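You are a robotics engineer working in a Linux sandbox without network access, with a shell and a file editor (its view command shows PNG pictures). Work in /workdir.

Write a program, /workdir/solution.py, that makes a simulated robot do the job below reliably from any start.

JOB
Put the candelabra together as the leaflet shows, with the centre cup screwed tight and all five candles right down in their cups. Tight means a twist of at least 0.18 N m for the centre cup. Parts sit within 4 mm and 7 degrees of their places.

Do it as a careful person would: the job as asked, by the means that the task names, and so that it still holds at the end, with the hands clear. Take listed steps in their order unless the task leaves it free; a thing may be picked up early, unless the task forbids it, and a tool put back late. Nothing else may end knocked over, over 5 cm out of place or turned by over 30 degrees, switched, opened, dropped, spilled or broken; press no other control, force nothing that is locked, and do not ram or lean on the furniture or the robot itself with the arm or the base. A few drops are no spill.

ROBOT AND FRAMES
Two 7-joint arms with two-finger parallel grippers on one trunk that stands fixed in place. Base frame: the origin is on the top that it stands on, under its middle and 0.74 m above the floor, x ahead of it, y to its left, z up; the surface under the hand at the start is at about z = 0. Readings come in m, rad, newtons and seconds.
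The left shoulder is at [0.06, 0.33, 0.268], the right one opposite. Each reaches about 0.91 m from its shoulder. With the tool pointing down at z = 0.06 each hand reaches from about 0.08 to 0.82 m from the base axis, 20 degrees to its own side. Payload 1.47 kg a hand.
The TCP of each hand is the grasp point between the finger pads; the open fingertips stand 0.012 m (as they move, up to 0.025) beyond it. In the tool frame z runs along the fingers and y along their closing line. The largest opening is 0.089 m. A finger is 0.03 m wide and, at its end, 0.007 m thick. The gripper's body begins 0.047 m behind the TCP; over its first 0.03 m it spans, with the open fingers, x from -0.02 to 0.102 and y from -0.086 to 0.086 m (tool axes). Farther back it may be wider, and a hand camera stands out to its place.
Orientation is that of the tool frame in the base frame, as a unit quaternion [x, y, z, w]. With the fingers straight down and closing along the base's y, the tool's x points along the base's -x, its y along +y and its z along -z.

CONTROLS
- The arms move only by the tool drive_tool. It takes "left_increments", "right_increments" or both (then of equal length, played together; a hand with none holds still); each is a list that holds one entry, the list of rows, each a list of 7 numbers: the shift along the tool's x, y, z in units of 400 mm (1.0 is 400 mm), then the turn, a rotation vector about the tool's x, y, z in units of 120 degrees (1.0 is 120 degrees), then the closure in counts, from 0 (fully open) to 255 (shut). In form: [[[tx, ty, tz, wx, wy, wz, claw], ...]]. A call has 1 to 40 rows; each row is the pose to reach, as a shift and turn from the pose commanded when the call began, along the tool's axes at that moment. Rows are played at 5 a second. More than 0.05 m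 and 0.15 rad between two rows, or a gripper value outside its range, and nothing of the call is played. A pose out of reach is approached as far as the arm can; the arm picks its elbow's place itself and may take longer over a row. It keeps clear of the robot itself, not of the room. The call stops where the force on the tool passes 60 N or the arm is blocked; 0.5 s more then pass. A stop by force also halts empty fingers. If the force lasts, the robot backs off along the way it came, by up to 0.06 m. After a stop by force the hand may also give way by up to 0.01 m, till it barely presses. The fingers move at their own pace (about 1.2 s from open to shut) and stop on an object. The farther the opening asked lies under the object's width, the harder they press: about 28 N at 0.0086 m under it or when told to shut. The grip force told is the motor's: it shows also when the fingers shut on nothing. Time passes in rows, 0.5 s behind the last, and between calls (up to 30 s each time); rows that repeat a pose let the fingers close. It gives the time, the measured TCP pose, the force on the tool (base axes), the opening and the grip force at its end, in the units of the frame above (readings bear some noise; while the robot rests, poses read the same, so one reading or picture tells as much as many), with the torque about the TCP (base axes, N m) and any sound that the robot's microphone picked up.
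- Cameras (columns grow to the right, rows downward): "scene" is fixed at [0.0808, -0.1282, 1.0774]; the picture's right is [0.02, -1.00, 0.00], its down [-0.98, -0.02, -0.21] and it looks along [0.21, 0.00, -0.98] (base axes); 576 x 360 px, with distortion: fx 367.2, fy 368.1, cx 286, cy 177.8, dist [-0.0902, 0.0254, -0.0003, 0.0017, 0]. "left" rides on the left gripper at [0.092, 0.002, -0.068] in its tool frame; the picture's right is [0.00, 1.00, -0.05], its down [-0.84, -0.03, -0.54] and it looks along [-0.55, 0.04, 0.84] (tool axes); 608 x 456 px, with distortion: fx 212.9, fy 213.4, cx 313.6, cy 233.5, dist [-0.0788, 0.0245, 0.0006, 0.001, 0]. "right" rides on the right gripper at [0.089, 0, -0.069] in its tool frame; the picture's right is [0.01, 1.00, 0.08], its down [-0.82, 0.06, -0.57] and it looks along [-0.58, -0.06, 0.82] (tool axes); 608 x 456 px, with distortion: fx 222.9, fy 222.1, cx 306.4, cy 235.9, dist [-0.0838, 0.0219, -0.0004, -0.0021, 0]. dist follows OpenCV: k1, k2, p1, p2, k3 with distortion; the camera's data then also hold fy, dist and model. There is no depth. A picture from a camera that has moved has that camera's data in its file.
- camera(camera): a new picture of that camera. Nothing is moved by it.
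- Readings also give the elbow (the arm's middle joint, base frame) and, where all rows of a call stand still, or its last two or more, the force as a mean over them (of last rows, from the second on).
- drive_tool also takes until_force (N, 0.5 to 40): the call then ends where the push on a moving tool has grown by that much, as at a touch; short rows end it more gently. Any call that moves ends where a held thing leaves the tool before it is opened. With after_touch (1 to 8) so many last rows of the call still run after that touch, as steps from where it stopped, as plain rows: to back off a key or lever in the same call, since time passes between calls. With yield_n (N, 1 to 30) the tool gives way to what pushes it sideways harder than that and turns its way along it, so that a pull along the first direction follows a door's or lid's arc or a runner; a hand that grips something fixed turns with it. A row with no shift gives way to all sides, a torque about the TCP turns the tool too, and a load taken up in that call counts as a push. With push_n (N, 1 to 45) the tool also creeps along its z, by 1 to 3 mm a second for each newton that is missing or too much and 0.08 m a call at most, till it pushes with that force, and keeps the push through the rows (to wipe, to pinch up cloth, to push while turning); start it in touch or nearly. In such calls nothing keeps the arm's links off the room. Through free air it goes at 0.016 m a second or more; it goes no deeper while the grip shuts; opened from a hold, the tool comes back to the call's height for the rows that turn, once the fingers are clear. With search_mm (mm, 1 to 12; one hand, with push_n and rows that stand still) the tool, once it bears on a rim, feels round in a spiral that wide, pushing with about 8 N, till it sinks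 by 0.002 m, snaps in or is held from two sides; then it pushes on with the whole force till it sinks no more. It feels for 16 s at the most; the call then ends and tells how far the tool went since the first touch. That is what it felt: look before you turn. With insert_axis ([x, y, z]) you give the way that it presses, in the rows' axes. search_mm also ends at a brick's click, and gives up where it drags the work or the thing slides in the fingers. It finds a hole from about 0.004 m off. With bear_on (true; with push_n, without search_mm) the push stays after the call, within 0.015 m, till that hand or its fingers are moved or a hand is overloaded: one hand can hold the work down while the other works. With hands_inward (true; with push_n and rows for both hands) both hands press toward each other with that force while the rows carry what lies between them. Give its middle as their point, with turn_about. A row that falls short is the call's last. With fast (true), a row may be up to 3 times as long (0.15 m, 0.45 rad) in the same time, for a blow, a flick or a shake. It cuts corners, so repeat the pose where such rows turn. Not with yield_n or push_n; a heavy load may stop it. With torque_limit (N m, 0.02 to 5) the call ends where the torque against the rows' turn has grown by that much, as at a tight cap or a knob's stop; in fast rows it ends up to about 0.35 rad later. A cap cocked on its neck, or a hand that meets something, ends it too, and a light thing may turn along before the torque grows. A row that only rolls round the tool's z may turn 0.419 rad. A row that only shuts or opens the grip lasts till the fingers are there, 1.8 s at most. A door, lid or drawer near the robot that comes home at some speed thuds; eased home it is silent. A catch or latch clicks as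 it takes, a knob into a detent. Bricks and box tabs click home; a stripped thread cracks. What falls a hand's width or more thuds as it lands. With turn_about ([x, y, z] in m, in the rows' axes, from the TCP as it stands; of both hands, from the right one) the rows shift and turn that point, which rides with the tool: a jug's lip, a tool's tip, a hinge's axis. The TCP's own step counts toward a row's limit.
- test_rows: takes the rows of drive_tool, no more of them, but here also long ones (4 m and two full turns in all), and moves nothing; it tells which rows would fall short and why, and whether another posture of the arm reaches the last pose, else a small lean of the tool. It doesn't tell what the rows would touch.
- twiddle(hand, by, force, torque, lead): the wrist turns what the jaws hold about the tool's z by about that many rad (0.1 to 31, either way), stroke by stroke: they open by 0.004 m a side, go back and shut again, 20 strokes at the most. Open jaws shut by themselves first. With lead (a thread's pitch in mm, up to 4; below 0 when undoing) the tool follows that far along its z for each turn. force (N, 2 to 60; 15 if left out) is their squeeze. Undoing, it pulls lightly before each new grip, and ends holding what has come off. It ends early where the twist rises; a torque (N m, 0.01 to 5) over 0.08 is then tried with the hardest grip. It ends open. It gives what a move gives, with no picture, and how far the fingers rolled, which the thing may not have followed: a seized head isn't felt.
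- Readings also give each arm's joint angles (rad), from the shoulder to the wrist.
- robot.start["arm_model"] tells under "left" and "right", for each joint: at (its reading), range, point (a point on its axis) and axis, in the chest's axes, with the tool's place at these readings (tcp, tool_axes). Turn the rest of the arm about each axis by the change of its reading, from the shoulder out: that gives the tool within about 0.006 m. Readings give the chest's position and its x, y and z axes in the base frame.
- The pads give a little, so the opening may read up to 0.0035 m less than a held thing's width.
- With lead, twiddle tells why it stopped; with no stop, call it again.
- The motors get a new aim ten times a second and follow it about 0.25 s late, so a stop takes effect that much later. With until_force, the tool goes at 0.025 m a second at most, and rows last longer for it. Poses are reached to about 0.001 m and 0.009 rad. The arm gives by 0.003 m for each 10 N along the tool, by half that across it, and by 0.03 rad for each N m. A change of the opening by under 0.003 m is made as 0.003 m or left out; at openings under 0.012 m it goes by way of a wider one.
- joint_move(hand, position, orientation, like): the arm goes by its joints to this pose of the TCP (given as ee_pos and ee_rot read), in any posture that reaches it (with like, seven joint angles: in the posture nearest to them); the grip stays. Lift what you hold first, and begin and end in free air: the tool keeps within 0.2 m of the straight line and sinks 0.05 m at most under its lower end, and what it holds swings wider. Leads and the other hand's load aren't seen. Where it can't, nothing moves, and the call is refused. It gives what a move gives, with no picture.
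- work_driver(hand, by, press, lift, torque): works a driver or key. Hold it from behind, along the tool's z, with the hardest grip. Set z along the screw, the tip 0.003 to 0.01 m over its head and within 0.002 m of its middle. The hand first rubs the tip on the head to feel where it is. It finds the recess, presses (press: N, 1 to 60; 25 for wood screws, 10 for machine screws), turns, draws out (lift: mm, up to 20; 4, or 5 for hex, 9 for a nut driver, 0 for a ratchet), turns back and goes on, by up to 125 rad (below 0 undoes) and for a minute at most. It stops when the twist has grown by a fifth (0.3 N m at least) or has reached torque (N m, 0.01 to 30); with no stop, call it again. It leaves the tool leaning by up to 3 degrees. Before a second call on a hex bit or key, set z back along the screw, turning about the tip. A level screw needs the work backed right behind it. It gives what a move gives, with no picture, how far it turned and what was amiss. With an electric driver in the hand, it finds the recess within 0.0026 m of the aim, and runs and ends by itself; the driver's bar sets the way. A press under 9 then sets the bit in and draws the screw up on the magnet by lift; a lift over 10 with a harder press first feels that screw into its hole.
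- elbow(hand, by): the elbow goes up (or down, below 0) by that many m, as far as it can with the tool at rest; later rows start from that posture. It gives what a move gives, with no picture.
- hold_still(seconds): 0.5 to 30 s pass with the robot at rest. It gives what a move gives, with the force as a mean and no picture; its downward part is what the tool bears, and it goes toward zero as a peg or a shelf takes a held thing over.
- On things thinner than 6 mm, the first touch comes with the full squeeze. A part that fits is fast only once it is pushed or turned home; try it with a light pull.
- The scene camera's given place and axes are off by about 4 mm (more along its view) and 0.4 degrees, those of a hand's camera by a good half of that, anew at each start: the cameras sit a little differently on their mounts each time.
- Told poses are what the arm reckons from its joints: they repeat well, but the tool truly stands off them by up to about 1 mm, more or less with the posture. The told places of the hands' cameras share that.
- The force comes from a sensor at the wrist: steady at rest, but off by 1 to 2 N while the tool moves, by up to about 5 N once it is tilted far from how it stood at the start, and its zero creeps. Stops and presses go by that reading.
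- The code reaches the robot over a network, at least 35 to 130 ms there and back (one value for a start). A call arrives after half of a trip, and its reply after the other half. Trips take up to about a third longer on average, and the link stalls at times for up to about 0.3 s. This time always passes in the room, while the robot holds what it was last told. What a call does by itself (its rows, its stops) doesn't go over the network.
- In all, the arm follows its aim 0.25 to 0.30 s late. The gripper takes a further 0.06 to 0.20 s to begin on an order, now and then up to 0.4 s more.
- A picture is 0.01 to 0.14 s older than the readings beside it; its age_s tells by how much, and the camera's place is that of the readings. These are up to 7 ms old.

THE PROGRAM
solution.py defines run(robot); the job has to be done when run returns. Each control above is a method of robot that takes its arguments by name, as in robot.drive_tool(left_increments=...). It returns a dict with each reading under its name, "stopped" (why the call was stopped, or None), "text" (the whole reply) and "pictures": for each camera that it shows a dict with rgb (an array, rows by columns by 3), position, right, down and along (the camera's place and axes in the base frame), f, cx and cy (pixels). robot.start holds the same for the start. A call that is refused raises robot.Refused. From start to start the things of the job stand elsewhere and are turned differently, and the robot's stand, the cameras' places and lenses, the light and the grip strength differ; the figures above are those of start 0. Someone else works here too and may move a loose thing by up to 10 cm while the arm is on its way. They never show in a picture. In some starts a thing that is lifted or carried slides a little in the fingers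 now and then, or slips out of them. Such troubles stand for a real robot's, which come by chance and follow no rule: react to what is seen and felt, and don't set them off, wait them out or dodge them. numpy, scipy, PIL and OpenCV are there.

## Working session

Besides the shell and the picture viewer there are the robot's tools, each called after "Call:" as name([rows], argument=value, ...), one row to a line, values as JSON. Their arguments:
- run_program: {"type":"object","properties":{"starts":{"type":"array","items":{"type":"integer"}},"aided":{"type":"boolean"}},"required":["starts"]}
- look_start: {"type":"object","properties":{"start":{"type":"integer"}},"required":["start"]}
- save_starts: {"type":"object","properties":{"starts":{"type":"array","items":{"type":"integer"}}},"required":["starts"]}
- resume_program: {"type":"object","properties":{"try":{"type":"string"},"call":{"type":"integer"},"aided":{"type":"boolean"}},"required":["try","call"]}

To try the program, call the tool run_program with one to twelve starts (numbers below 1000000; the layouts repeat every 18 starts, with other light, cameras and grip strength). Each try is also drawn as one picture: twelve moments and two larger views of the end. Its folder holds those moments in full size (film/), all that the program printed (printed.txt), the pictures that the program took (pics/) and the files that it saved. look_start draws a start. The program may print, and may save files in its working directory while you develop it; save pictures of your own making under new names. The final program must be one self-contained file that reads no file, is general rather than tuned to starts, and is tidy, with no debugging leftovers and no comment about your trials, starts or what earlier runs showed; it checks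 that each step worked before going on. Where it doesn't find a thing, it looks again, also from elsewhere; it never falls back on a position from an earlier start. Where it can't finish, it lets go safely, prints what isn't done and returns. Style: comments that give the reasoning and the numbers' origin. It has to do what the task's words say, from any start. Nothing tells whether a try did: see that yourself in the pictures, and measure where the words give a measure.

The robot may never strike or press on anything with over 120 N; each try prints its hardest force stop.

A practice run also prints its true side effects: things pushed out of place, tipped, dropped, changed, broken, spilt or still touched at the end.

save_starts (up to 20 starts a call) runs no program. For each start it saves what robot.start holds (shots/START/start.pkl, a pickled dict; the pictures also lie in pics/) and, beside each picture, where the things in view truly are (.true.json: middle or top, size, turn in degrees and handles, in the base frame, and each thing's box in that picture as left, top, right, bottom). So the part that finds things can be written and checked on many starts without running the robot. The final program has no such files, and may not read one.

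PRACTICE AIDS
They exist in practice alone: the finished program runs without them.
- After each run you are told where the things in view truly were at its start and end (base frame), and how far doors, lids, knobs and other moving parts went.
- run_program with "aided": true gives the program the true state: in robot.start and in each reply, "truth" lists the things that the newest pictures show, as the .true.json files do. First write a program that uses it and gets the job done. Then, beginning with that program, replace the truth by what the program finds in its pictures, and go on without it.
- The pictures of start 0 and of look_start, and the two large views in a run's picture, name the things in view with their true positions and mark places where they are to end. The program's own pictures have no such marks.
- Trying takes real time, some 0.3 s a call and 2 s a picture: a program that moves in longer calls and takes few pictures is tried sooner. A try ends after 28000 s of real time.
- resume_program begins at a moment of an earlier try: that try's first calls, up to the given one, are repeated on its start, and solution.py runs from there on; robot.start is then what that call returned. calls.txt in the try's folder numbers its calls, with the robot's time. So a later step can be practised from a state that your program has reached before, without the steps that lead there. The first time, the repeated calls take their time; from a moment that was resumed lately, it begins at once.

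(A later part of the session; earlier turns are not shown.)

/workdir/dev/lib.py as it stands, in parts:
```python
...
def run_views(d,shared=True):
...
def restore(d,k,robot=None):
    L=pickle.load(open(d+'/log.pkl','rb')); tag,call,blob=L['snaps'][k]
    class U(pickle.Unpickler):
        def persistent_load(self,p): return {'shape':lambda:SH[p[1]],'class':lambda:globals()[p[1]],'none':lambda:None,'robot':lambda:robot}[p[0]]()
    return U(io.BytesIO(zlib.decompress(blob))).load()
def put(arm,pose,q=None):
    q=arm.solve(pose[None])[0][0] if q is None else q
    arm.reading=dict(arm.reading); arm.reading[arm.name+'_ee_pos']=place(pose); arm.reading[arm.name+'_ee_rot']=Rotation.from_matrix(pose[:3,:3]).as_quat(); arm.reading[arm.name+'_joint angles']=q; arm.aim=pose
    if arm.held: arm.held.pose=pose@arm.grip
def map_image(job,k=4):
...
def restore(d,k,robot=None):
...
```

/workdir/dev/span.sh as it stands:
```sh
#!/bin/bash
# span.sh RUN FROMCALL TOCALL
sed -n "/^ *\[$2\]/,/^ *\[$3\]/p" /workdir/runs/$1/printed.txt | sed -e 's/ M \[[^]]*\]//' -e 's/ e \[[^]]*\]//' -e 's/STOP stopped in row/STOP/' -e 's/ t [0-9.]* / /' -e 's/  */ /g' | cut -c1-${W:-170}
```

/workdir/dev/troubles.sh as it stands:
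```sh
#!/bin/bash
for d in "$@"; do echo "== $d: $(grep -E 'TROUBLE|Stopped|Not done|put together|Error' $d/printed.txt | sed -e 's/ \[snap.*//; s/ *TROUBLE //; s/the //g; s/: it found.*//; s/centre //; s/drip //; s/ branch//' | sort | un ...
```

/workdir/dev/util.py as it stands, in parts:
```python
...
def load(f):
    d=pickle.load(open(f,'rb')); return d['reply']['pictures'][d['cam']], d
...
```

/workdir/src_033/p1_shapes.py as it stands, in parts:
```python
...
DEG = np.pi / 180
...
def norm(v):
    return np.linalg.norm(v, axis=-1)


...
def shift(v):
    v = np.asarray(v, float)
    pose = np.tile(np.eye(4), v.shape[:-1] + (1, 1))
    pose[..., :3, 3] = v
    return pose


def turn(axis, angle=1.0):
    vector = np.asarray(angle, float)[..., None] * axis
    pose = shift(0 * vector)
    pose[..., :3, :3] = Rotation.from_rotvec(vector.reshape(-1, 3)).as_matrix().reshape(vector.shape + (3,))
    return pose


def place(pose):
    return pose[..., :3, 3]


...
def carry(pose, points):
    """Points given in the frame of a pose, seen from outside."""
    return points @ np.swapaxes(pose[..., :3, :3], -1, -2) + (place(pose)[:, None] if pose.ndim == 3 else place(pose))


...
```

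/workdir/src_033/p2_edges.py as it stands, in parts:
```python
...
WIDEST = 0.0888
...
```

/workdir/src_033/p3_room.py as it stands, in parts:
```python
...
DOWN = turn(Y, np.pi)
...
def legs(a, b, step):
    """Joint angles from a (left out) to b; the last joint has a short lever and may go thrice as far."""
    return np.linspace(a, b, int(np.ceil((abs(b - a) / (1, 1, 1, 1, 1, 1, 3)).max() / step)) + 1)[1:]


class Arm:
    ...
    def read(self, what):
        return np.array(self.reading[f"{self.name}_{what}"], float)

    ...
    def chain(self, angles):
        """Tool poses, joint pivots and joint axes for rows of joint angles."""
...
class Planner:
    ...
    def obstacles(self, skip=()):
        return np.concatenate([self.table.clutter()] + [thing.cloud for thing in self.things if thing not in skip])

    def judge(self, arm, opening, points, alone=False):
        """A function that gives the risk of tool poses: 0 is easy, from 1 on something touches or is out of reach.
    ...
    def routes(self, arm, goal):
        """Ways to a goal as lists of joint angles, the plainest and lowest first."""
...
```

View /tmp/a.png

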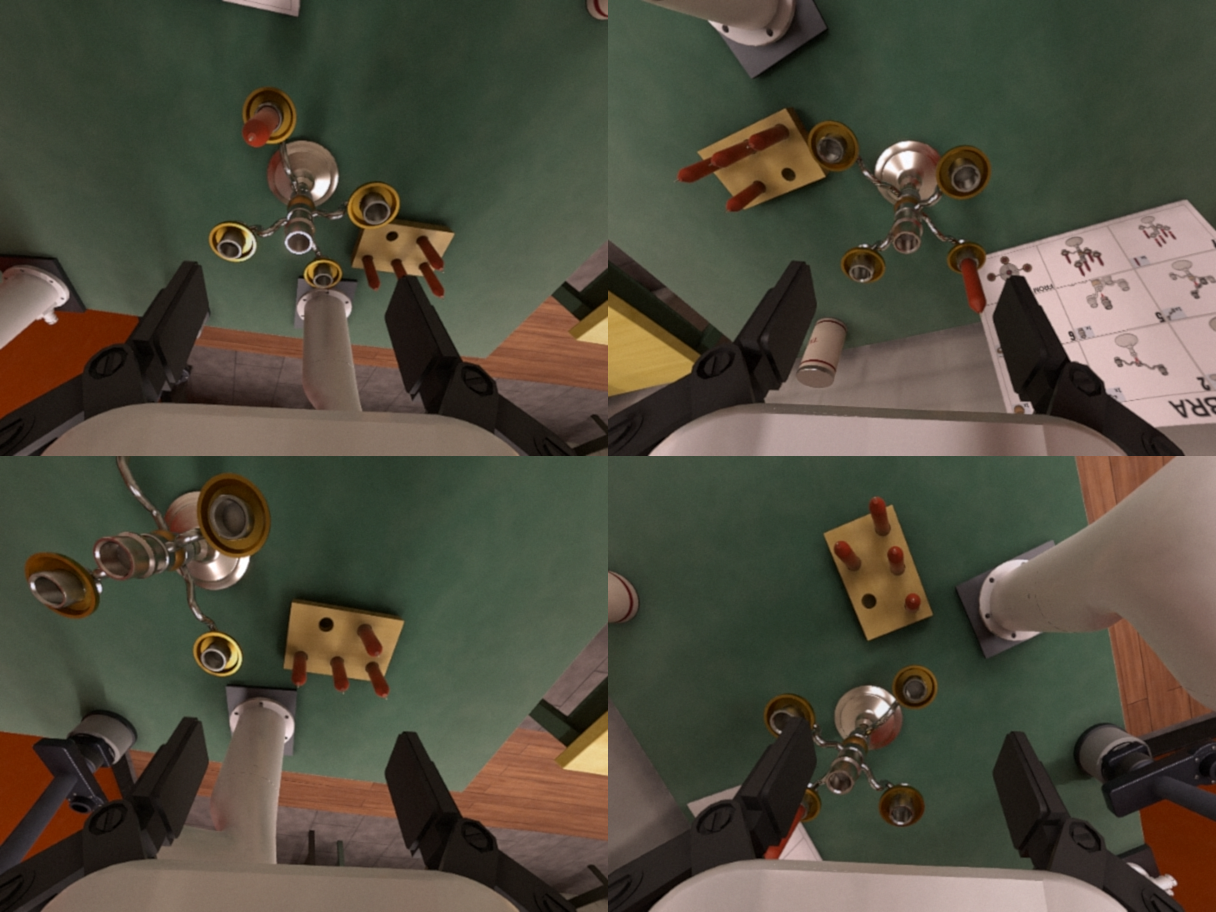

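View /tmp/b.png

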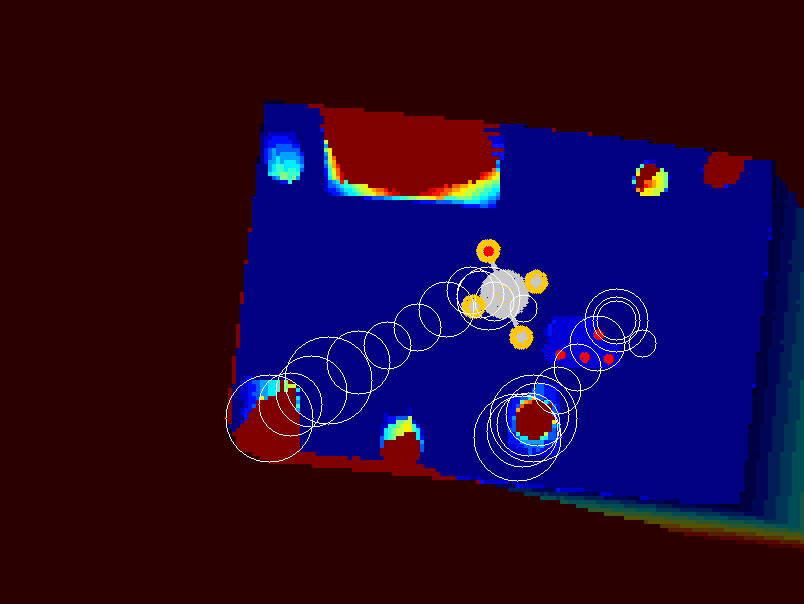

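```bash
cd /workdir && sed -n 578,583p runs/043_start302/calls.txt | cut -c1-600; grep -A1 -m1 '^ *\[580\]' runs/043_start302/printed.txt | cut -c1-900; cat dev/log.py | head -80
```

```text
578 1354.5 s joint_move
579 1358.7 s joint_move
580 1360.2 s joint_move
581 1365.0 s drive_tool
582 1367.7 s joint_move
583 1369.2 s joint_move
    [580] travel<look_at<<genexpr> l [ 349.3 -236.1  210.8] e [0. 0. 0.] yaw 76.0 lean 17.2 F [1.8 0.6 1.8] M [-0.02  0.16 -0.06] op 20.0 q [ 1.   0.4  0.   1.6  0.3  1.  -0.9] t 1360.2 STOP stopped (left hand): the force on the tool passed its limit at 131 N ( {'stops so far': '1, the hardest at 131 N', 'stopped (left hand)': 'the force on the tool passed its limit at 131 N (the readings are from after the stop); the commanded pose is now the measured one'}
  TROUBLE the left arm did not get there: stopped (left hand): the force on the tool passed its limit at 131 N (the readings are from after the stop); the commanded pose is now the measured one [snap 45]


# ======================= development logging (not part of the final program) =======================
import pickle as _pk, time as _time
np.set_printoptions(suppress=True, precision=2, linewidth=220)
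_LOG = {'views': [], 'calls': 0}
def _save():
    _pk.dump(_LOG, open('log.pkl', 'wb'))
_look = Arm.look
def _look2(self):
    r = self.robot.camera(camera=self.name); p = r['pictures'][self.name]; _LOG['calls'] += 1
    v = View(p, self.mount, self.pose, self.opening); v.index = len(_LOG['views']); v.truth = r.get('truth')
    job = _LOG_JOB[0] if _LOG_JOB else None
    _LOG['views'].append(dict(cam=self.name, pic={k: x for k, x in p.items() if k != 'rgb'}, tool=self.pose, opening=self.opening, mount=self.mount.error.copy(),
        truth=r.get('truth'), call=_LOG['calls'], level=job.table.level if job else 0, things=[(t.shape.name, t.pose.copy(), t is self.held) for t in job.things] if job else []))
    print(f'  [{_LOG["calls"]}] look {v.index} {self.name}')
    return v
_LOG_JOB = []
Arm.look = _look2
def lean_and_yaw(pose):
    axis = np.cross(-Z, pose[:3, 2])
    lean = unit(axis) * np.arctan2(norm(axis), -pose[2, 2])
    return lean, heading((turn(-lean) @ pose @ DOWN)[:3, 0])
_note = Arm.note
def _note2(self, reading, aim=None):
    _LOG['calls'] += 1
    r = _note(self, reading, aim)
    import sys
    names = []; f = sys._getframe(1)
    while f and len(names) < 3:
        if not f.f_code.co_name.startswith('_') and f.f_code.co_name not in ('drive', 'swing', 'run', '<module>'): names.append(f.f_code.co_name)
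        f = f.f_back
    lean, yaw = lean_and_yaw(self.pose)
    extra = {k: v for k, v in reading.items() if not k.startswith(('left', 'right', 'chest', 'head', 'stopped in')) and k not in ('text', 'pictures', 'truth', 'time', 'stopped')}
    print(f'    [{_LOG["calls"]}]', '<'.join(names), self.name[0], (place(self.pose) * 1000).round(1), 'e', ((place(self.pose) - place(self.aim)) * 1000).round(1), 'yaw %.1f lean %.1f' % (yaw / DEG, norm(lean) / DEG), 'F', self.read('ft_force'), 'M', self.read('moment'), 'op %.1f' % (self.opening * 1000),
          'q', self.read('joint angles').round(1), 't', reading['time'], ('STOP ' + r[:70]) if r else '', extra or '')
    return r
Arm.note = _note2
import io as _io, zlib as _zlib
class _P(_pk.Pickler):
    def persistent_id(self, o):
        if isinstance(o, Shape): return ('shape', o.name)
        if isinstance(o, type) and globals().get(o.__name__) is o and o.__module__ == Shape.__module__: return ('class', o.__name__)
        if isinstance(o, View): return ('none',)
        if _LOG_JOB and o is _LOG_JOB[0].robot: return ('robot',)
def _snap(tag, extra=None):
    if not _LOG_JOB: return
    f = _io.BytesIO(); _P(f).dump((_LOG_JOB[0], extra)); S = _LOG.setdefault('snaps', [])
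    S.append((tag, _LOG['calls'], _zlib.compress(f.getvalue(), 1))); return len(S) - 1
_tinit = Trouble.__init__
def _tinit2(self, *a):
    import sys
    loc = {k: v for k, v in sys._getframe(1).f_locals.items() if isinstance(v, (Arm, Thing, Seat)) or isinstance(v, np.ndarray) and v.size <= 16}
    print('  TROUBLE', *a, '[snap %s]' % _snap(a[0] if a else '', loc)); _tinit(self, *a)
Trouble.__init__ = _tinit2
_pinit = Planner.__init__
def _pinit2(self, robot):
    _pinit(self, robot); _LOG_JOB[:] = [self]; _LOG['start'] = {k: v for k, v in robot.start.items() if k != 'pictures'}
Planner.__init__ = _pinit2
_NAMES = {'bead': 'spacer bead', 'candle': 'red candle', 'foot': 'candelabra foot'}
def _err(t):
    for e in _LOG['views'][::-1][:12]:
        c = [x for x in e['truth'] or [] if x['name'] == _NAMES.get(t.shape.name, t.shape.name)]
        if c:
            x = min(c, key=lambda x: norm(t.middle - x['centre']))
            if norm(t.middle - x['centre']) > 0.03 and len(c) < KIT.get(t.shape, 1): continue
            s = 'err %s' % ((t.middle - x['centre']) * 1000).round(1)
            if t.shape in (LONG, SHORT, FOOT): s += ' yaw %.1f' % (wrap(heading(t.pose[:3, 0]) - x['yaw'] * DEG, np.pi / 2) / DEG)
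            return s + ' tilt %.1f/%d' % (np.arccos(min(1, t.pose[2, 2])) / DEG, x['tilt'])
    return 'at %s tilt %.1f yaw %.1f' % ((t.middle * 1000).round(1), np.arccos(min(1, t.pose[2, 2])) / DEG, heading(t.pose[:3, 0]) / DEG)
def _wrap(owner, name, after, before=None):
    f = owner[name] if isinstance(owner, dict) else getattr(owner, name)
    def g(*a, **k):
        b = before(*a, **k) if before else None
        t = _time.process_time(); r = f(*a, **k)
        s = after(r, b, *a, **k)
        if s: print('*', name, s, '(%.1fs)' % (_time.process_time() - t))
        return r
    g.__code__ = g.__code__.replace(co_name='_g')
    owner.__setitem__(name, g) if isinstance(owner, dict) else setattr(owner, name, g)
```

```bash
cd /workdir && cat > /tmp/a.py <<'E'
exec(open('dev/lib.py').read())
import re
for d,k,call in (('runs/043_start302',45,580),('runs/043_start303',16,332),('runs/043_start305',47,1292)):
    job,loc=restore(d,k)
    arm=loc['self']; print(d,'goal',place(loc['goal'])*1000,'angles',loc['angles'],'now',arm.read('joint angles'),place(arm.pose)*1000)
    for l in open(d+'/printed.txt'):
        m=re.match(r'\s*\[(\d+)\]',l)
        if m and call-4<=int(m[1])<=call: print(l[:200].rstrip())
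    print([(t.shape.name,(t.middle*1000).round()) for t in job.things])
E
python3 /tmp/a.py
```

```text
runs/043_start302 goal [ 259.73 -325.68  142.32] angles [ 1.2   0.67  0.    1.43  0.36  0.86 -1.1 ] now [ 0.99  0.45  0.03  1.55  0.28  0.99 -0.93] [ 349.3 -236.1  210.8]
    [576] travel<look_at<<genexpr> r [ 235.7 -383.5  314.3] e [-0.1  0.3  0. ] yaw 30.0 lean 20.1 F [ 0.4  0.3 -0.2] M [-0.02  0.07  0.01] op 88.8 q [-0.  -0.8 -0.   2.4 -0.2  1.8  2.6] t 1348.4
  [577] look 136 right
    [578] travel<park<make_room r [ 304.9 -536.3  480.2] e [-0.2 -0.7  0.2] yaw 48.2 lean 0.1 F [ 0.2  0.  -0.4] M [0.03 0.02 0.01] op 88.8 q [-0.7 -0.4 -0.   1.7 -0.   1.8  1.6] t 1354.5
    [579] travel<look_at<<genexpr> l [431.6  31.4 320.8] e [0.4 1.7 0.4] yaw 116.9 lean 11.2 F [0.9 0.7 0.3] M [-0.1   0.12 -0.04] op 20.0 q [ 0.6 -0.1  0.   1.9  0.2  1.2 -0.6] t 1358.7
    [580] travel<look_at<<genexpr> l [ 349.3 -236.1  210.8] e [0. 0. 0.] yaw 76.0 lean 17.2 F [1.8 0.6 1.8] M [-0.02  0.16 -0.06] op 20.0 q [ 1.   0.4  0.   1.6  0.3  1.  -0.9] t 1360.2 STOP stopped (
[('foot', array([ 369., -257.,   71.])), ('candle', array([ 269., -490.,   45.])), ('candle', array([ 208., -516.,   45.])), ('candle', array([ 212., -456.,   45.])), ('long branch', array([ 369., -257.,  107.])), ('bead', array([ 369., -257.,  113.])), ('short branch', array([ 369., -257.,  145.])), ('centre cup', array([ 369., -257.,  163.])), ('drip pan', array([ 477., -216.,  109.])), ('drip pan', array([ 262., -297.,  109.])), ('drip pan', array([ 338., -178.,  147.])), ('drip pan', array([ 401., -336.,  147.])), ('candle', array([ 477., -217.,  158.])), ('candle', array([ 216., -396.,   41.]))]
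runs/043_start303 goal [559.13 -89.37 125.8 ] angles [ 0.45  0.39  0.    1.84 -0.    0.92 -1.65] now [ 0.41  0.29  0.04  1.73 -0.01  1.09 -1.63] [565.9 -87.4 212.3]
    [328] travel<look_at<<genexpr> r [533.2 -85.8 138.1] e [ 0.  -0.5  0.4] yaw 179.8 lean 0.1 F [-0.4  0.8  0. ] M [-0.13 -0.1   0.01] op 88.7 q [ 0.5  0.3  0.   1.9 -0.   0.9  0.5] t 729.7
  [329] look 97 right
    [330] travel<look_at<<genexpr> r [533.6 -85.7 229.8] e [ 0.4  0.1 -0.2] yaw 179.9 lean 0.2 F [-0.6  0.5 -0.3] M [-0.08 -0.12  0.02] op 88.7 q [ 0.5  0.2  0.   1.8 -0.   1.2  0.5] t 731.9
    [331] travel<look_at<<genexpr> r [559.2 -89.6 229.7] e [ 0.1 -0.2 -0.3] yaw -60.1 lean 0.0 F [-0.5  0.9 -0.2] M [-0.15 -0.09  0.02] op 88.7 q [ 0.4  0.3  0.   1.7 -0.   1.2 -1.6] t 735.1
    [332] travel<look_at<<genexpr> r [565.9 -87.4 212.3] e [0. 0. 0.] yaw -60.3 lean 2.0 F [-0.7  0.7 -0.8] M [-0.12 -0.13  0.01] op 88.7 q [ 0.4  0.3  0.   1.7 -0.   1.1 -1.6] t 736.2 STOP stopped (r
[('foot', array([374., 101.,  73.])), ('drip pan', array([384., 395.,  -3.])), ('drip pan', array([392., -46.,  -3.])), ('drip pan', array([560., 407.,  -3.])), ('drip pan', array([419., 271.,   3.])), ('candle', array([107., -78.,  46.])), ('candle', array([150., -36.,  46.])), ('candle', array([ 170., -100.,   46.])), ('candle', array([192.,   6.,  46.])), ('candle', array([214., -58.,  46.])), ('long branch', array([374., 101., 108.])), ('bead', array([374., 101., 114.])), ('short branch', array([374., 101., 146.])), ('centre cup', array([564., -89.,   9.]))]
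runs/043_start305 goal [574.2   19.15 118.99] angles [ 0.54  0.55  0.    1.61 -0.    0.98  2.64] now [ 0.57  0.53 -0.03  1.57  0.01  1.05  2.64] [573.2  19.8 137.1]
    [1288] travel<look_at<<genexpr> l [563.9  20.1 118.7] e [ 0.4  0.4 -0.3] yaw 180.0 lean 0.3 F [-0.2  0.1 -1. ] M [-0.05 -0.02  0.  ] op 88.7 q [ 0.5  0.5  0.   1.7 -0.   1.   0.6] t 2897.0
  [1289] look 350 left
    [1290] travel<look_at<<genexpr> l [563.6  20.7 169.9] e [-0.3  0.6 -0.1] yaw 179.8 lean 0.2 F [-0.3  0.4 -1.2] M [-0.07 -0.02  0.  ] op 88.7 q [ 0.5  0.5  0.   1.6 -0.   1.1  0.6] t 2898.4
    [1291] travel<look_at<<genexpr> l [574.6  18.9 170.4] e [ 0.4 -0.2  0.4] yaw -59.8 lean 0.0 F [-0.5  0.  -1.1] M [-0.03 -0.06  0.  ] op 88.7 q [ 0.6  0.5 -0.   1.5  0.   1.1  2.6] t 2901.5
    [1292] travel<look_at<<genexpr> l [573.2  19.8 137.1] e [0. 0. 0.] yaw -59.7 lean 1.1 F [-0.7  0.1  0.6] M [0.11 0.01 0.02] op 88.7 q [ 0.6  0.5 -0.   1.6  0.   1.1  2.6] t 2902.6 STOP stopped (le
[('foot', array([445., 133.,  72.])), ('candle', array([216., -96.,  46.])), ('candle', array([160., -60.,  46.])), ('long branch', array([445., 133., 108.])), ('bead', array([445., 133., 114.])), ('short branch', array([445., 133., 146.])), ('centre cup', array([445., 133., 164.])), ('drip pan', array([330., 134., 110.])), ('drip pan', array([560., 133., 110.])), ('drip pan', array([444.,  48., 148.])), ('drip pan', array([446., 218., 148.])), ('candle', array([329., 132., 159.])), ('candle', array([559., 133., 159.])), ('candle', array([569.,  22.,   2.]))]
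```

```bash
cd /workdir && cat > /tmp/a.py <<'E'
exec(open('dev/lib.py').read())
d='runs/043_start302'
job,loc=restore(d,45); arm=loc['self']; goal=loc['goal']
put(arm,shift([.2905,.3295,.340])@turn(Z,np.pi)@DOWN)
print(arm.read('joint angles'))
risk=job.judge(arm,arm.opening,job.obstacles([arm.held]))
print('goal risk',risk(goal[None]), job.judge(arm,WIDEST,job.obstacles())(goal[None]))
for n,route in enumerate(job.routes(arm,goal)):
    angles = np.concatenate([route[:1]] + [legs(a, b, 0.06) for a, b in zip(route, route[1:])])
    risks = risk(arm.chain(angles)[0], angles)
    worst = (risks - np.maximum(np.minimum.accumulate(risks), np.minimum.accumulate(risks[::-1])[::-1])).max()
    print(n,worst.round(2),risks[-14:])
    if n>6: break
ims=[]
for d,k,call in (('runs/043_start303',16,332),('runs/043_start305',47,1292)):
    job,loc=restore(d,k); arm=loc['self']
    risk=job.judge(arm,arm.opening,job.obstacles([arm.held]))
    print(d,risk(np.array([arm.pose,loc['goal']])))
    V,M,L=run_views(d)
    vs=[v for v in V if v.entry['call']<call][-3:]
    m=map_image(job,4)[:456,100:708]
    ims.append(np.hstack([vs[0].rgb[:,:,::-1],vs[2].rgb[:,:,::-1],m]))
cv2.imwrite('/tmp/a.png',np.vstack(ims))
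E
python3 /tmp/a.py
```

```text
[ 0.   -0.85  0.    2.4  -0.    1.6   0.  ]
goal risk [0.88] [0.07]
0 0.81 [0.05 0.   0.   0.   0.   0.   0.   0.   0.   0.8  0.82 0.05 0.44 0.88]
1 0.83 [0.03 0.   0.   0.   0.   0.   0.   0.   0.   0.35 0.   0.   0.04 0.88]
2 0.86 [0.   0.   0.   0.   0.   0.   0.   0.   0.   0.   0.   0.   0.16 0.88]
3 0.85 [0.   0.   0.   0.   0.   0.   0.   0.   0.   0.   0.   0.   0.06 0.88]
4 0.79 [0.   0.   0.   0.01 0.   0.   0.   0.   0.   0.   0.   0.   0.09 0.88]
5 0.88 [0.05 0.   0.   0.   0.   0.   0.   0.   0.   0.8  0.88 0.01 0.46 0.88]
6 0.83 [0.   0.   0.   0.   0.   0.   0.   0.   0.   0.41 0.   0.   0.04 0.88]
7 0.85 [0.   0.   0.   0.   0.   0.   0.   0.   0.   0.   0.   0.   0.16 0.88]
runs/043_start303 [0.15 0.09]
runs/043_start305 [0.01 0.01]
```

View /tmp/a.png

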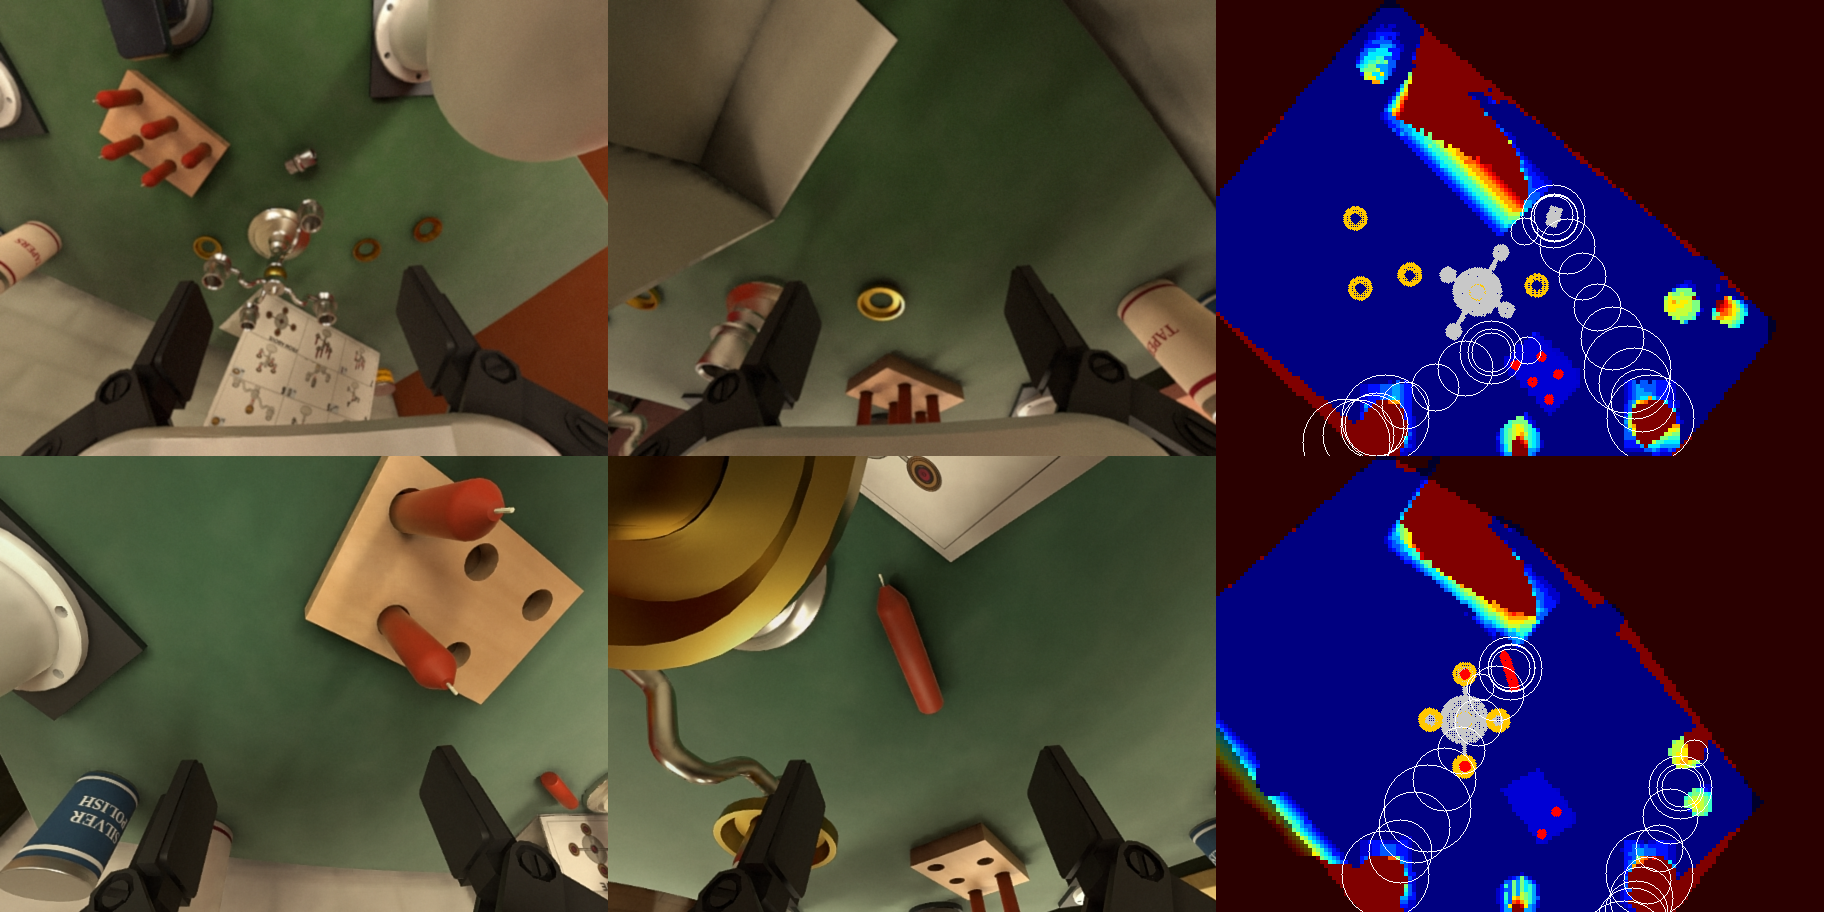

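```bash
cd /workdir && sed -n 80,140p dev/log.py; cat > /tmp/a.py <<'E'
exec(open('dev/lib.py').read())
import json
for i in range(18):
    out=None
    for f in glob.glob(f'shots/{i}/pics/*.true.json'):
        j=json.load(open(f))
        j=j if isinstance(j,list) else j.get('things',j)
        for t in j:
            if 'leaflet' in t['name']: out=t
    print(i,{k:v for k,v in out.items() if k in('centre','size','yaw','tilt','foot_top_z')} if out else None)
E
python3 /tmp/a.py; ls runs | tail -60 | tr '\n' ' '
```

```text
    owner.__setitem__(name, g) if isinstance(owner, dict) else setattr(owner, name, g)
import sys as _sys
_wrap(globals(), 'track', lambda r, b, g, *a, **k: None if _sys._getframe(2).f_code.co_name in ('identify', 'prop_up', 'has_strayed') else '%s %.2f %s' % (g[0].shape.name, r, _err(g[0])))
_wrap(globals(), 'candidates', lambda r, b, s, *a: '%s %s' % (s.name, [round(float(x[0]), 2) for x in r[:KIT.get(s, 1) + 3]]))
_wrap(Job, 'identify', lambda r, b, j, t: '%s %.2f %s' % (t.shape.name, r, _err(t)))
_wrap(Job, 'find', lambda r, b, *a, **k: '; '.join(t.shape.name + ' ' + _err(t) for t in r))
_wrap(Job, 'has_strayed', lambda r, b, j, t, v: r and t.shape.name + ' ' + _err(t))
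_wrap(Job, 'calibrate', lambda r, b, j: ' '.join('%s %s %s' % (arm.name, place(arm.mount.error) * 1000, rotvec(arm.mount.error) / DEG) for arm in j.arms) + ' level %.1f foot %s' % (j.table.level * 1000, _err(j.foot)))
_wrap(Job, 'nudge', lambda r, b, j, t: '%s from %s to %s' % (t.shape.name, b, t.middle), lambda j, t: t.middle)
_wrap(Job, 'rehearse', lambda r, b, j: str([round(float(x[0]), 2) for x in r]) + " reach " + str([round(float(x[1]), 2) for x in r]))
_wrap(Job, 'plan', lambda r, b, j, seat, *a, **k: r.arm and '#%s %s %s slant %.0f cost %.2f from %s/%.0f to %s/%.0f %s' % ([s.part for s in j.seats].index(seat.part), seat.part.shape.name, r.arm.name, np.arctan2(r.grasp.tool[2, 0], -r.grasp.tool[2, 2]) / DEG, r.cost, place(r.start), np.arccos(r.start[2, 2].clip(-1, 1)) / DEG, place(r.goal), np.arccos(r.goal[2, 2].clip(-1, 1)) / DEG, r.kind))
_wrap(Job, 'gauge', lambda r, b, j, seat, views: '%s rise %s agree %.2f %s' % (seat.part.shape.name, r and round(r * 1000, 1), agreement([seat.part], views, others=j.things)[0], _err(seat.part)))
_wrap(Job, 'sight_held', lambda r, b, j, arm, v: '%s agree %.2f moved %s %s %s' % (arm.held.shape.name, agreement([Thing(arm.held.shape, v.tool @ arm.grip)], [v])[0], ((carry(arm.grip, arm.held.shape.middle) - carry(b, arm.held.shape.middle)) * 1000).round(1), (rotvec(arm.grip @ inv(b)) / DEG).round(1), _err(Thing(arm.held.shape, v.tool @ arm.grip))), lambda j, arm, v: arm.grip.copy())
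_wrap(Job, 'lower', lambda r, b, j, arm, seat, home: '%s %s calls %d off(tool) %s' % (arm.held.shape.name, r, _LOG['calls'] - b, (place(inv(home) @ arm.pose) * 1000).round(1)), lambda *a: _LOG['calls'])
_wrap(Job, 'sight_post', lambda r, b, j, v: _err(j.foot))
for _n in ('advance', 'set_aside', 'tighten', 'recover'): _wrap(Job, _n, lambda *a: None, lambda j, seat, n=_n: print('* ====', n, seat.part.shape.name, 'after call', _LOG['calls'], '[snap %s]' % _snap(n, seat)))
_run = run
def run(robot):
    t = _time.process_time()
    try: _run(robot)
    finally:
        _save(); print(' ' * 3000); print('cpu', round(_time.process_time() - t), 'calls', _LOG['calls'], 'views', len(_LOG['views']))
0 {'centre': [0.684, 0.095, 0.132], 'size': [0.42, 0.193, 0.265], 'yaw': -91.0, 'tilt': 0, 'foot_top_z': [0.0, 0.265]}
1 {'centre': [0.561, 0.416, 0.123], 'size': [0.42, 0.193, 0.265], 'yaw': -83.0, 'tilt': 0, 'foot_top_z': [-0.009, 0.256]}
2 None
3 {'centre': [0.608, -0.018, 0.131], 'size': [0.42, 0.193, 0.265], 'yaw': -96.0, 'tilt': 0, 'foot_top_z': [-0.001, 0.264]}
4 None
5 {'centre': [0.725, 0.056, 0.126], 'size': [0.42, 0.193, 0.265], 'yaw': -135.0, 'tilt': 0, 'foot_top_z': [-0.006, 0.259]}
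6 None
7 {'centre': [0.702, 0.256, 0.128], 'size': [0.42, 0.193, 0.265], 'yaw': -128.0, 'tilt': 0, 'foot_top_z': [-0.005, 0.26]}
8 {'centre': [0.666, 0.158, 0.128], 'size': [0.42, 0.193, 0.265], 'yaw': -84.0, 'tilt': 0, 'foot_top_z': [-0.005, 0.261]}
9 None
10 {'centre': [0.732, 0.184, 0.129], 'size': [0.42, 0.193, 0.265], 'yaw': -136.0, 'tilt': 0, 'foot_top_z': [-0.004, 0.262]}
11 {'centre': [0.7, 0.026, 0.131], 'size': [0.42, 0.193, 0.265], 'yaw': -134.0, 'tilt': 0, 'foot_top_z': [-0.002, 0.263]}
12 None
13 {'centre': [0.795, 0.182, 0.129], 'size': [0.42, 0.193, 0.265], 'yaw': -135.0, 'tilt': 0, 'foot_top_z': [-0.004, 0.262]}
14 {'centre': [0.699, -0.035, 0.123], 'size': [0.42, 0.193, 0.265], 'yaw': -95.0, 'tilt': 0, 'foot_top_z': [-0.01, 0.255]}
15 {'centre': [0.728, 0.128, 0.124], 'size': [0.42, 0.193, 0.265], 'yaw': -135.0, 'tilt': 0, 'foot_top_z': [-0.009, 0.256]}
16 {'centre': [0.589, 0.142, 0.125], 'size': [0.42, 0.193, 0.265], 'yaw': -84.0, 'tilt': 0, 'foot_top_z': [-0.008, 0.258]}
17 {'centre': [0.821, 0.111, 0.124], 'size': [0.42, 0.193, 0.265], 'yaw': -130.0, 'tilt': 0, 'foot_top_z': [-0.008, 0.257]}
027_start14 027_start18 027_start21 027_start3 027_start32 027_start34 027_start35 027_start36 027_start39 027_start6 027_start7 028_start100 028_start101 028_start103 028_start104 028_start105 028_start109 028_start110 028_start111 028_start112 028_start113 028_start116 028_start117 029_start100 030_start100 031_start111 032_start111 033_start100 033_start18 033_start200 033_start201 033_start204 033_start205 033_start206 033_start207 033_start212 033_start214 033_start215 033_start217 034_start206 035_start206 036_start100 037_start215 038_start215 039_start215 040_start100 041_start100 042_start201 043_start300 043_start301 043_start302 043_start303 043_start304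 043_start305 043_start306 043_start307 043_start308 043_start309 043_start310 043_start311 
```

```bash
cd /workdir && cat > dev/leaf.py <<'E'
exec(open('dev/lib.py').read())
import json
def leaflet(d):
    L=pickle.load(open(d+'/log.pkl','rb'))
    for e in L['views']:
        for t in e['truth'] or []:
            if 'leaflet' in t['name']: return t,len(L['snaps'])
def rect(t): return carry(shift(t['centre'])@turn(Z,t['yaw']*DEG),np.array([[-1,-1,0],[1,-1,0],[1,1,0],[-1,1,0]])*np.array(t['size'])/2)
def picture(job,t,k=3):
    im=map_image(job,k)
    px=lambda p:(int((job.table.ys[-1]-p[1])/0.01*k+k/2),int((job.table.xs[-1]-p[0])/0.01*k+k/2))
    cv2.polylines(im,[np.array([px(p) for p in rect(t)])],True,(255,0,255),1)
    return im[:k*125,k*15:k*185]
E
cat > /tmp/a.py <<'E'
exec(open('dev/leaf.py').read())
ims=[]
for d in sorted(glob.glob('runs/043_*')):
    t,n=leaflet(d); job,_=restore(d,n-1)
    ims.append(picture(job,t))
cv2.imwrite('/tmp/a.png',np.vstack([np.hstack(ims[i:i+3]) for i in range(0,12,3)]))
E
python3 /tmp/a.py
```

```text
(no output)
```

View /tmp/a.png

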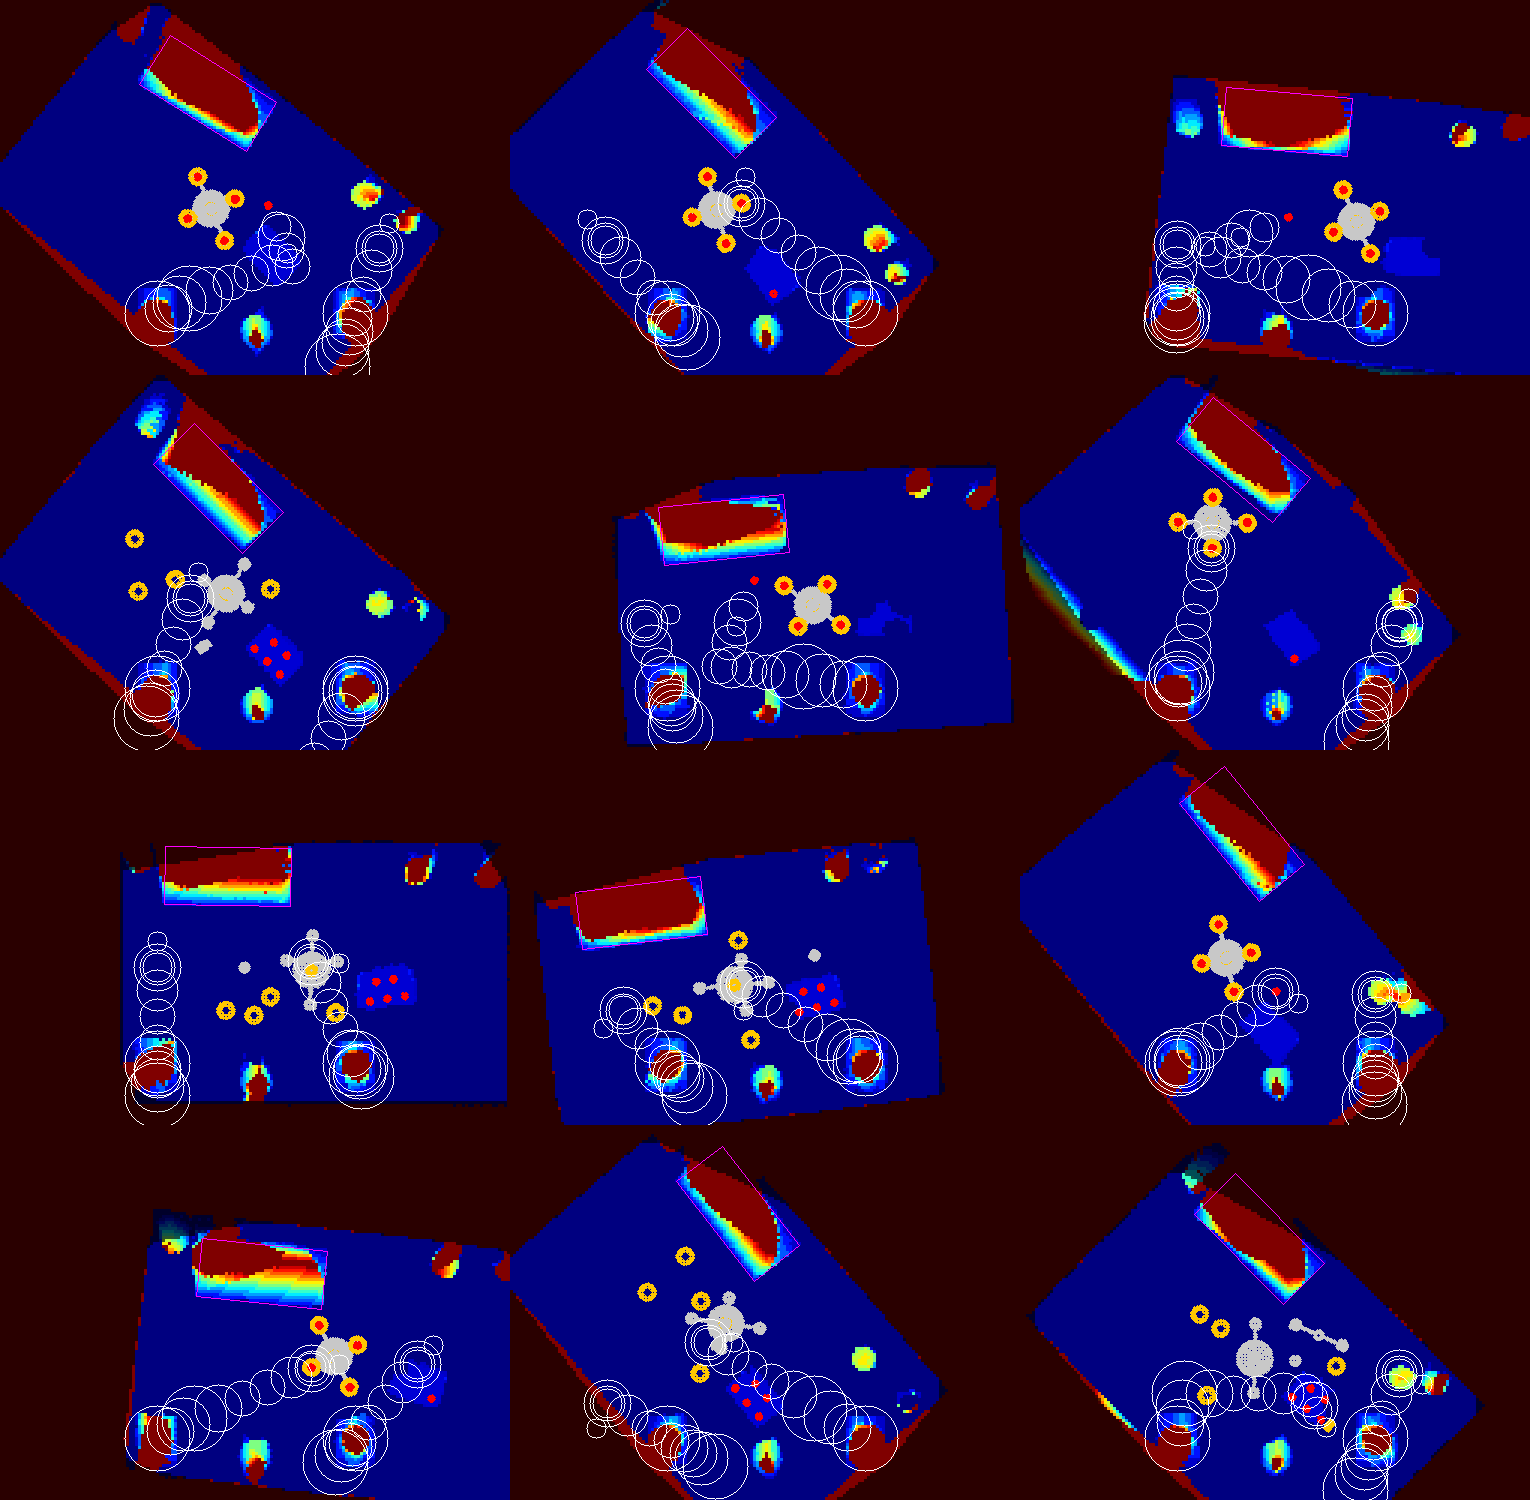

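```bash
cd /workdir && dev/troubles.sh runs/043_start{303,305,306,307,310} | cut -c1-900; cat dev/grasps.sh dev/brief.sh
```

```text
== runs/043_start303: 1 Not done: a cup is not in its place; a pan is not in its place; a drip pan is not in its place; a drip pan is not in its place; a drip pan is not in its place; a candle is not in its place; a candle is not in its place; a candle is not in its place; a candle is not in its place; a candle is not in its place; centre cup is not tight;1 Stopped: no free way for right hand;1 cup slipped out of right hand;1 long slipped out of left hand;1 neither hand gets at cup;1 neither hand gets at long;9 no free way for left hand;162 no free way for right hand;1 right arm did not get there: stopped (right hand): force on tool passed its limit at 60 N (readings are from after stop); commanded pose is now measured one; | long drag,centre carry,nudge cup 0.01],centre carry,centre carry,centre carry,centre carry,centre carry,centre carry,centre carry,centre carry,centre carry,centre c
== runs/043_start305: 1 The candelabra is put together.;1 bead is not where it was;1 bead slipped out of right hand;1 candle slipped out of left hand;2 foot can't be made out clearly;1 left arm did not get there: stopped (left hand): force on tool passed its limit at 88 N (readings are from after stop); commanded pose is now measured one;1 left hand met something on its way to long;1 long is not where it was;1 long slipped out of left hand;1 neither hand gets at candle;1 pan slipped out of right hand;1 right hand met something on its way to candle; | centre carry,centre carry,long drag,bead carry,drip carry,drip carry,candle carry,nudge from ],nudge from ],nudge from ],nudge from 0.01],candle carry,candle carry,
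== runs/043_start306: 1 Not done: a short is not in its place; a cup is not in its place; a pan is not in its place; a drip pan is not in its place; a drip pan is not in its place; a drip pan is not in its place; a candle is not in its place; a candle is not in its place; a candle is not in its place; a candle is not in its place; a candle is not in its place; centre cup is not tight;1 Stopped: short is nowhere to be seen;1 cup slipped out of left hand;1 neither hand gets at long;1 short slipped out of right hand; | centre carry,centre carry,long carry,
== runs/043_start307: 1 Not done: a short is not in its place; a cup is not in its place; a pan is not in its place; a drip pan is not in its place; a drip pan is not in its place; a drip pan is not in its place; a candle is not in its place; a candle is not in its place; a candle is not in its place; a candle is not in its place; a candle is not in its place; centre cup is not tight;1 Stopped: short is nowhere to be seen;1 cup is not where it was;1 cup slipped out of left hand;1 short slipped out of right hand; | bead carry,centre carry,centre carry,centre carry,centre carry,drip carry,long carry,
== runs/043_start310: 1 Not done: a cup is not in its place; a pan is not in its place; a drip pan is not in its place; a drip pan is not in its place; a drip pan is not in its place; a candle is not in its place; a candle is not in its place; a candle is not in its place; a candle is not in its place; a candle is not in its place; centre cup is not tight;1 Stopped: neither hand gets at cup;1 cup slipped out of right hand;1 long is not where it was;1 long slipped out of left hand;15 neither hand gets at cup; | nudge cup 0.02],nudge cup 0.02],nudge cup 0.02],nudge cup 0.02],
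#!/bin/bash
grep "TROUBLE\|\* plan\|\* nudge\|identify\|TURN\|feel<take\|feel<set_down\|feel<drag\|feel<nudge\|gauge\|sight_held\|open_to<take" /workdir/runs/$1/printed.txt | sed 's/ e \[[^]]*\]//; s/ M \[[^]]*\]//; s/ q \[[^]]*\]//; s/ t [0-9.]* / /; s/  */ /g; s/STOP stopped in.*/STOP/' | cut -c1-150 | head -${2:-90}
#!/bin/bash
# brief.sh RUN FROMPATTERN LINES
grep -E '^\*|TROUBLE|Not done|Stopped|put together|Error' /workdir/runs/$1/printed.txt | grep -v -E 'sight_post|track foot|no free way|candidates|====|rehearse|^\* find' | sed -n "/${2:-plan}/,\$p" | sed -e 's/ *([0-9.]*s)$//' -e 's/  */ /g' -e 's/\[ /[/g' -e 's/ \]/]/g' -e 's/^\* //' -e 's/centre //; s/drip //; s/ branch//; s/TROUBLE the/!/' | cut -c1-${W:-130} | head -${3:-40}
```

```bash
cd /workdir && cat > /tmp/a.py <<'E'
import pickle,numpy as np
L=pickle.load(open('runs/043_start305/log.pkl','rb')); last=None
for e in L['views']:
    for t in e['truth'] or []:
        if t['name']=='candelabra foot':
            c=np.array(t['centre'])
            if last is None or np.linalg.norm(c-last)>0.004: print(prev if last is not None else '',e['call'],c,t['yaw'],t['tilt'])
            last=c; prev=e['call']
E
python3 /tmp/a.py
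```

```text
 1 [0.445 0.13  0.072] -85.0 0
183 194 [0.445 0.135 0.072] -85.0 0
1260 1271 [0.638 0.123 0.072] -56.0 0
1278 1289 [0.638 0.134 0.072] -67.0 0
1310 1312 [0.51  0.083 0.072] -1.0 0
1312 1317 [0.553 0.082 0.072] -20.0 0
1356 1358 [0.61  0.213 0.072] 1.0 0
```

```bash
cd /workdir && W=150 dev/span.sh 043_start305 1255 1290 | sed 's/ q \[[^]]*\]//'
```

```text
 [1255] travel<look_at<<genexpr> l [508. 103.7 131. ] yaw 179.9 lean 0.1 F [-0.4 0. -1.2] op 88.7 
 [1256] look 340 left
 [1257] travel<look_at<<genexpr> l [508.1 103.8 130.9] yaw 179.9 lean 0.1 F [-0.5 -0.1 -1.1] op 88.7 
 [1258] look 341 left
 [1259] travel<look_at<<genexpr> l [508.1 103.8 130.9] yaw 179.9 lean 0.1 F [-0.4 0.1 -1.2] op 88.7 
 [1260] look 342 left
* identify candle 0.92 err [ 1.6 -0.3 10.6] tilt 107.2/90 (10.3s)
* find candle err [ 1.6 -0.3 10.6] tilt 107.2/90 (14.3s)
* ==== advance candle after call 1260 [snap 46]
 [1261] open_to<nudge<relocate l [507.8 102.4 131.4] yaw -179.9 lean 0.2 F [-0.9 -2.6 0.8] op 8.7 
 [1262] travel<park<make_room r [ 275.9 -408.2 340.4] yaw 160.1 lean 0.2 F [-1. -1.4 0.3] op 88.7 
 [1263] travel<nudge<relocate l [507.9 102. 230.1] yaw -179.9 lean 1.4 F [ 0.2 0.3 -15. ] op 8.7 
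 [1264] travel<nudge<relocate l [518.6 22.9 229.3] yaw 89.9 lean 28.4 F [ -0.2 -1. -15.9] op 8.7 
 [1265] travel<nudge<relocate l [521.4 23.1 81.6] yaw 90.2 lean 30.6 F [ 0.8 -1.2 -2.6] op 9.3 
 [1266] feel<nudge<relocate l [519.5 21.1 81.3] yaw 89.6 lean 31.3 F [-0.4 0. -8.7] op 8.7 STOP 2 (left hand): the f
 [1267] feel<nudge<relocate l [518.8 -9.4 132. ] yaw 89.7 lean 29.8 F [ -0.8 -0.8 -16.2] op 8.7 
* nudge candle from [0.55 0.11 0.01] to [0.57 0.14 0.01] (5.8s)
 [1268] travel<look_at<<genexpr> l [518. -8.8 167.5] yaw 89.7 lean 30.0 F [ -0.7 -0.9 -18. ] op 8.7 
 [1269] travel<look_at<<genexpr> l [655.5 139. 307.8] yaw 179.9 lean 2.4 F [ -1.6 0.2 -15.5] op 8.7 
 [1270] open_to<look_at<<genexpr> l [654.5 138.5 308.2] yaw -180.0 lean 0.1 F [-0.3 -0.4 -1.2] op 88.7 {'heard': 'thud
 [1271] look 343 left
 [1272] travel<look_at<<genexpr> l [570.5 229.3 308. ] yaw -89.8 lean 0.2 F [-0.5 -0.1 -1.1] op 88.7 
 [1273] look 344 left
 [1274] travel<look_at<<genexpr> l [527.5 182.7 309.4] yaw 135.0 lean 0.2 F [-0.2 0.2 -1.2] op 88.7 
 [1275] travel<look_at<<genexpr> l [480. 144.3 307.9] yaw -0.1 lean 0.2 F [-0.4 0.1 -1.1] op 88.7 
 [1276] look 345 left
 [1277] travel<look_at<<genexpr> l [565.1 53.8 308. ] yaw 89.8 lean 0.2 F [-0.1 -0.1 -1.3] op 88.7 
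 [1278] look 346 left
* candidates candle [0.81, 0.77, 0.7, 0.64, 0.51, 0.4, 0.37] (4.1s)
 [1279] travel<look_at<<genexpr> l [ 171.3 -144.7 118.7] yaw -180.0 lean 0.1 F [-0.2 -0.2 -1.2] op 88.7 
 [1280] look 347 left
 [1281] travel<look_at<<genexpr> l [ 171.6 -144.6 290.4] yaw 179.9 lean 0.0 F [-0.3 0. -1.2] op 88.7 
 [1282] travel<look_at<<genexpr> l [ 191.4 -152.2 290.6] yaw 74.9 lean 0.3 F [-0.4 -0.3 -0.8] op 88.7 
 [1283] travel<look_at<<genexpr> l [ 211.2 -159.2 290.2] yaw -30.0 lean 0.1 F [-0.3 0.2 -1.2] op 88.7 
 [1284] travel<look_at<<genexpr> l [ 211.2 -159. 130.7] yaw -29.8 lean 0.1 F [-0.6 0. -1. ] op 88.7 
 [1285] look 348 left
 [1286] travel<look_at<<genexpr> l [ 179.6 -137.8 119.2] yaw 30.0 lean 0.2 F [-0.4 -0.4 -1.2] op 88.7 
 [1287] look 349 left
* identify candle 0.37 err [-10.5 -54. -30.7] tilt 90.4/0 (10.6s)
 [1288] travel<look_at<<genexpr> l [563.9 20.1 118.7] yaw 180.0 lean 0.3 F [-0.2 0.1 -1. ] op 88.7 
 [1289] look 350 left
 [1290] travel<look_at<<genexpr> l [563.6 20.7 169.9] yaw 179.8 lean 0.2 F [-0.3 0.4 -1.2] op 88.7 
```

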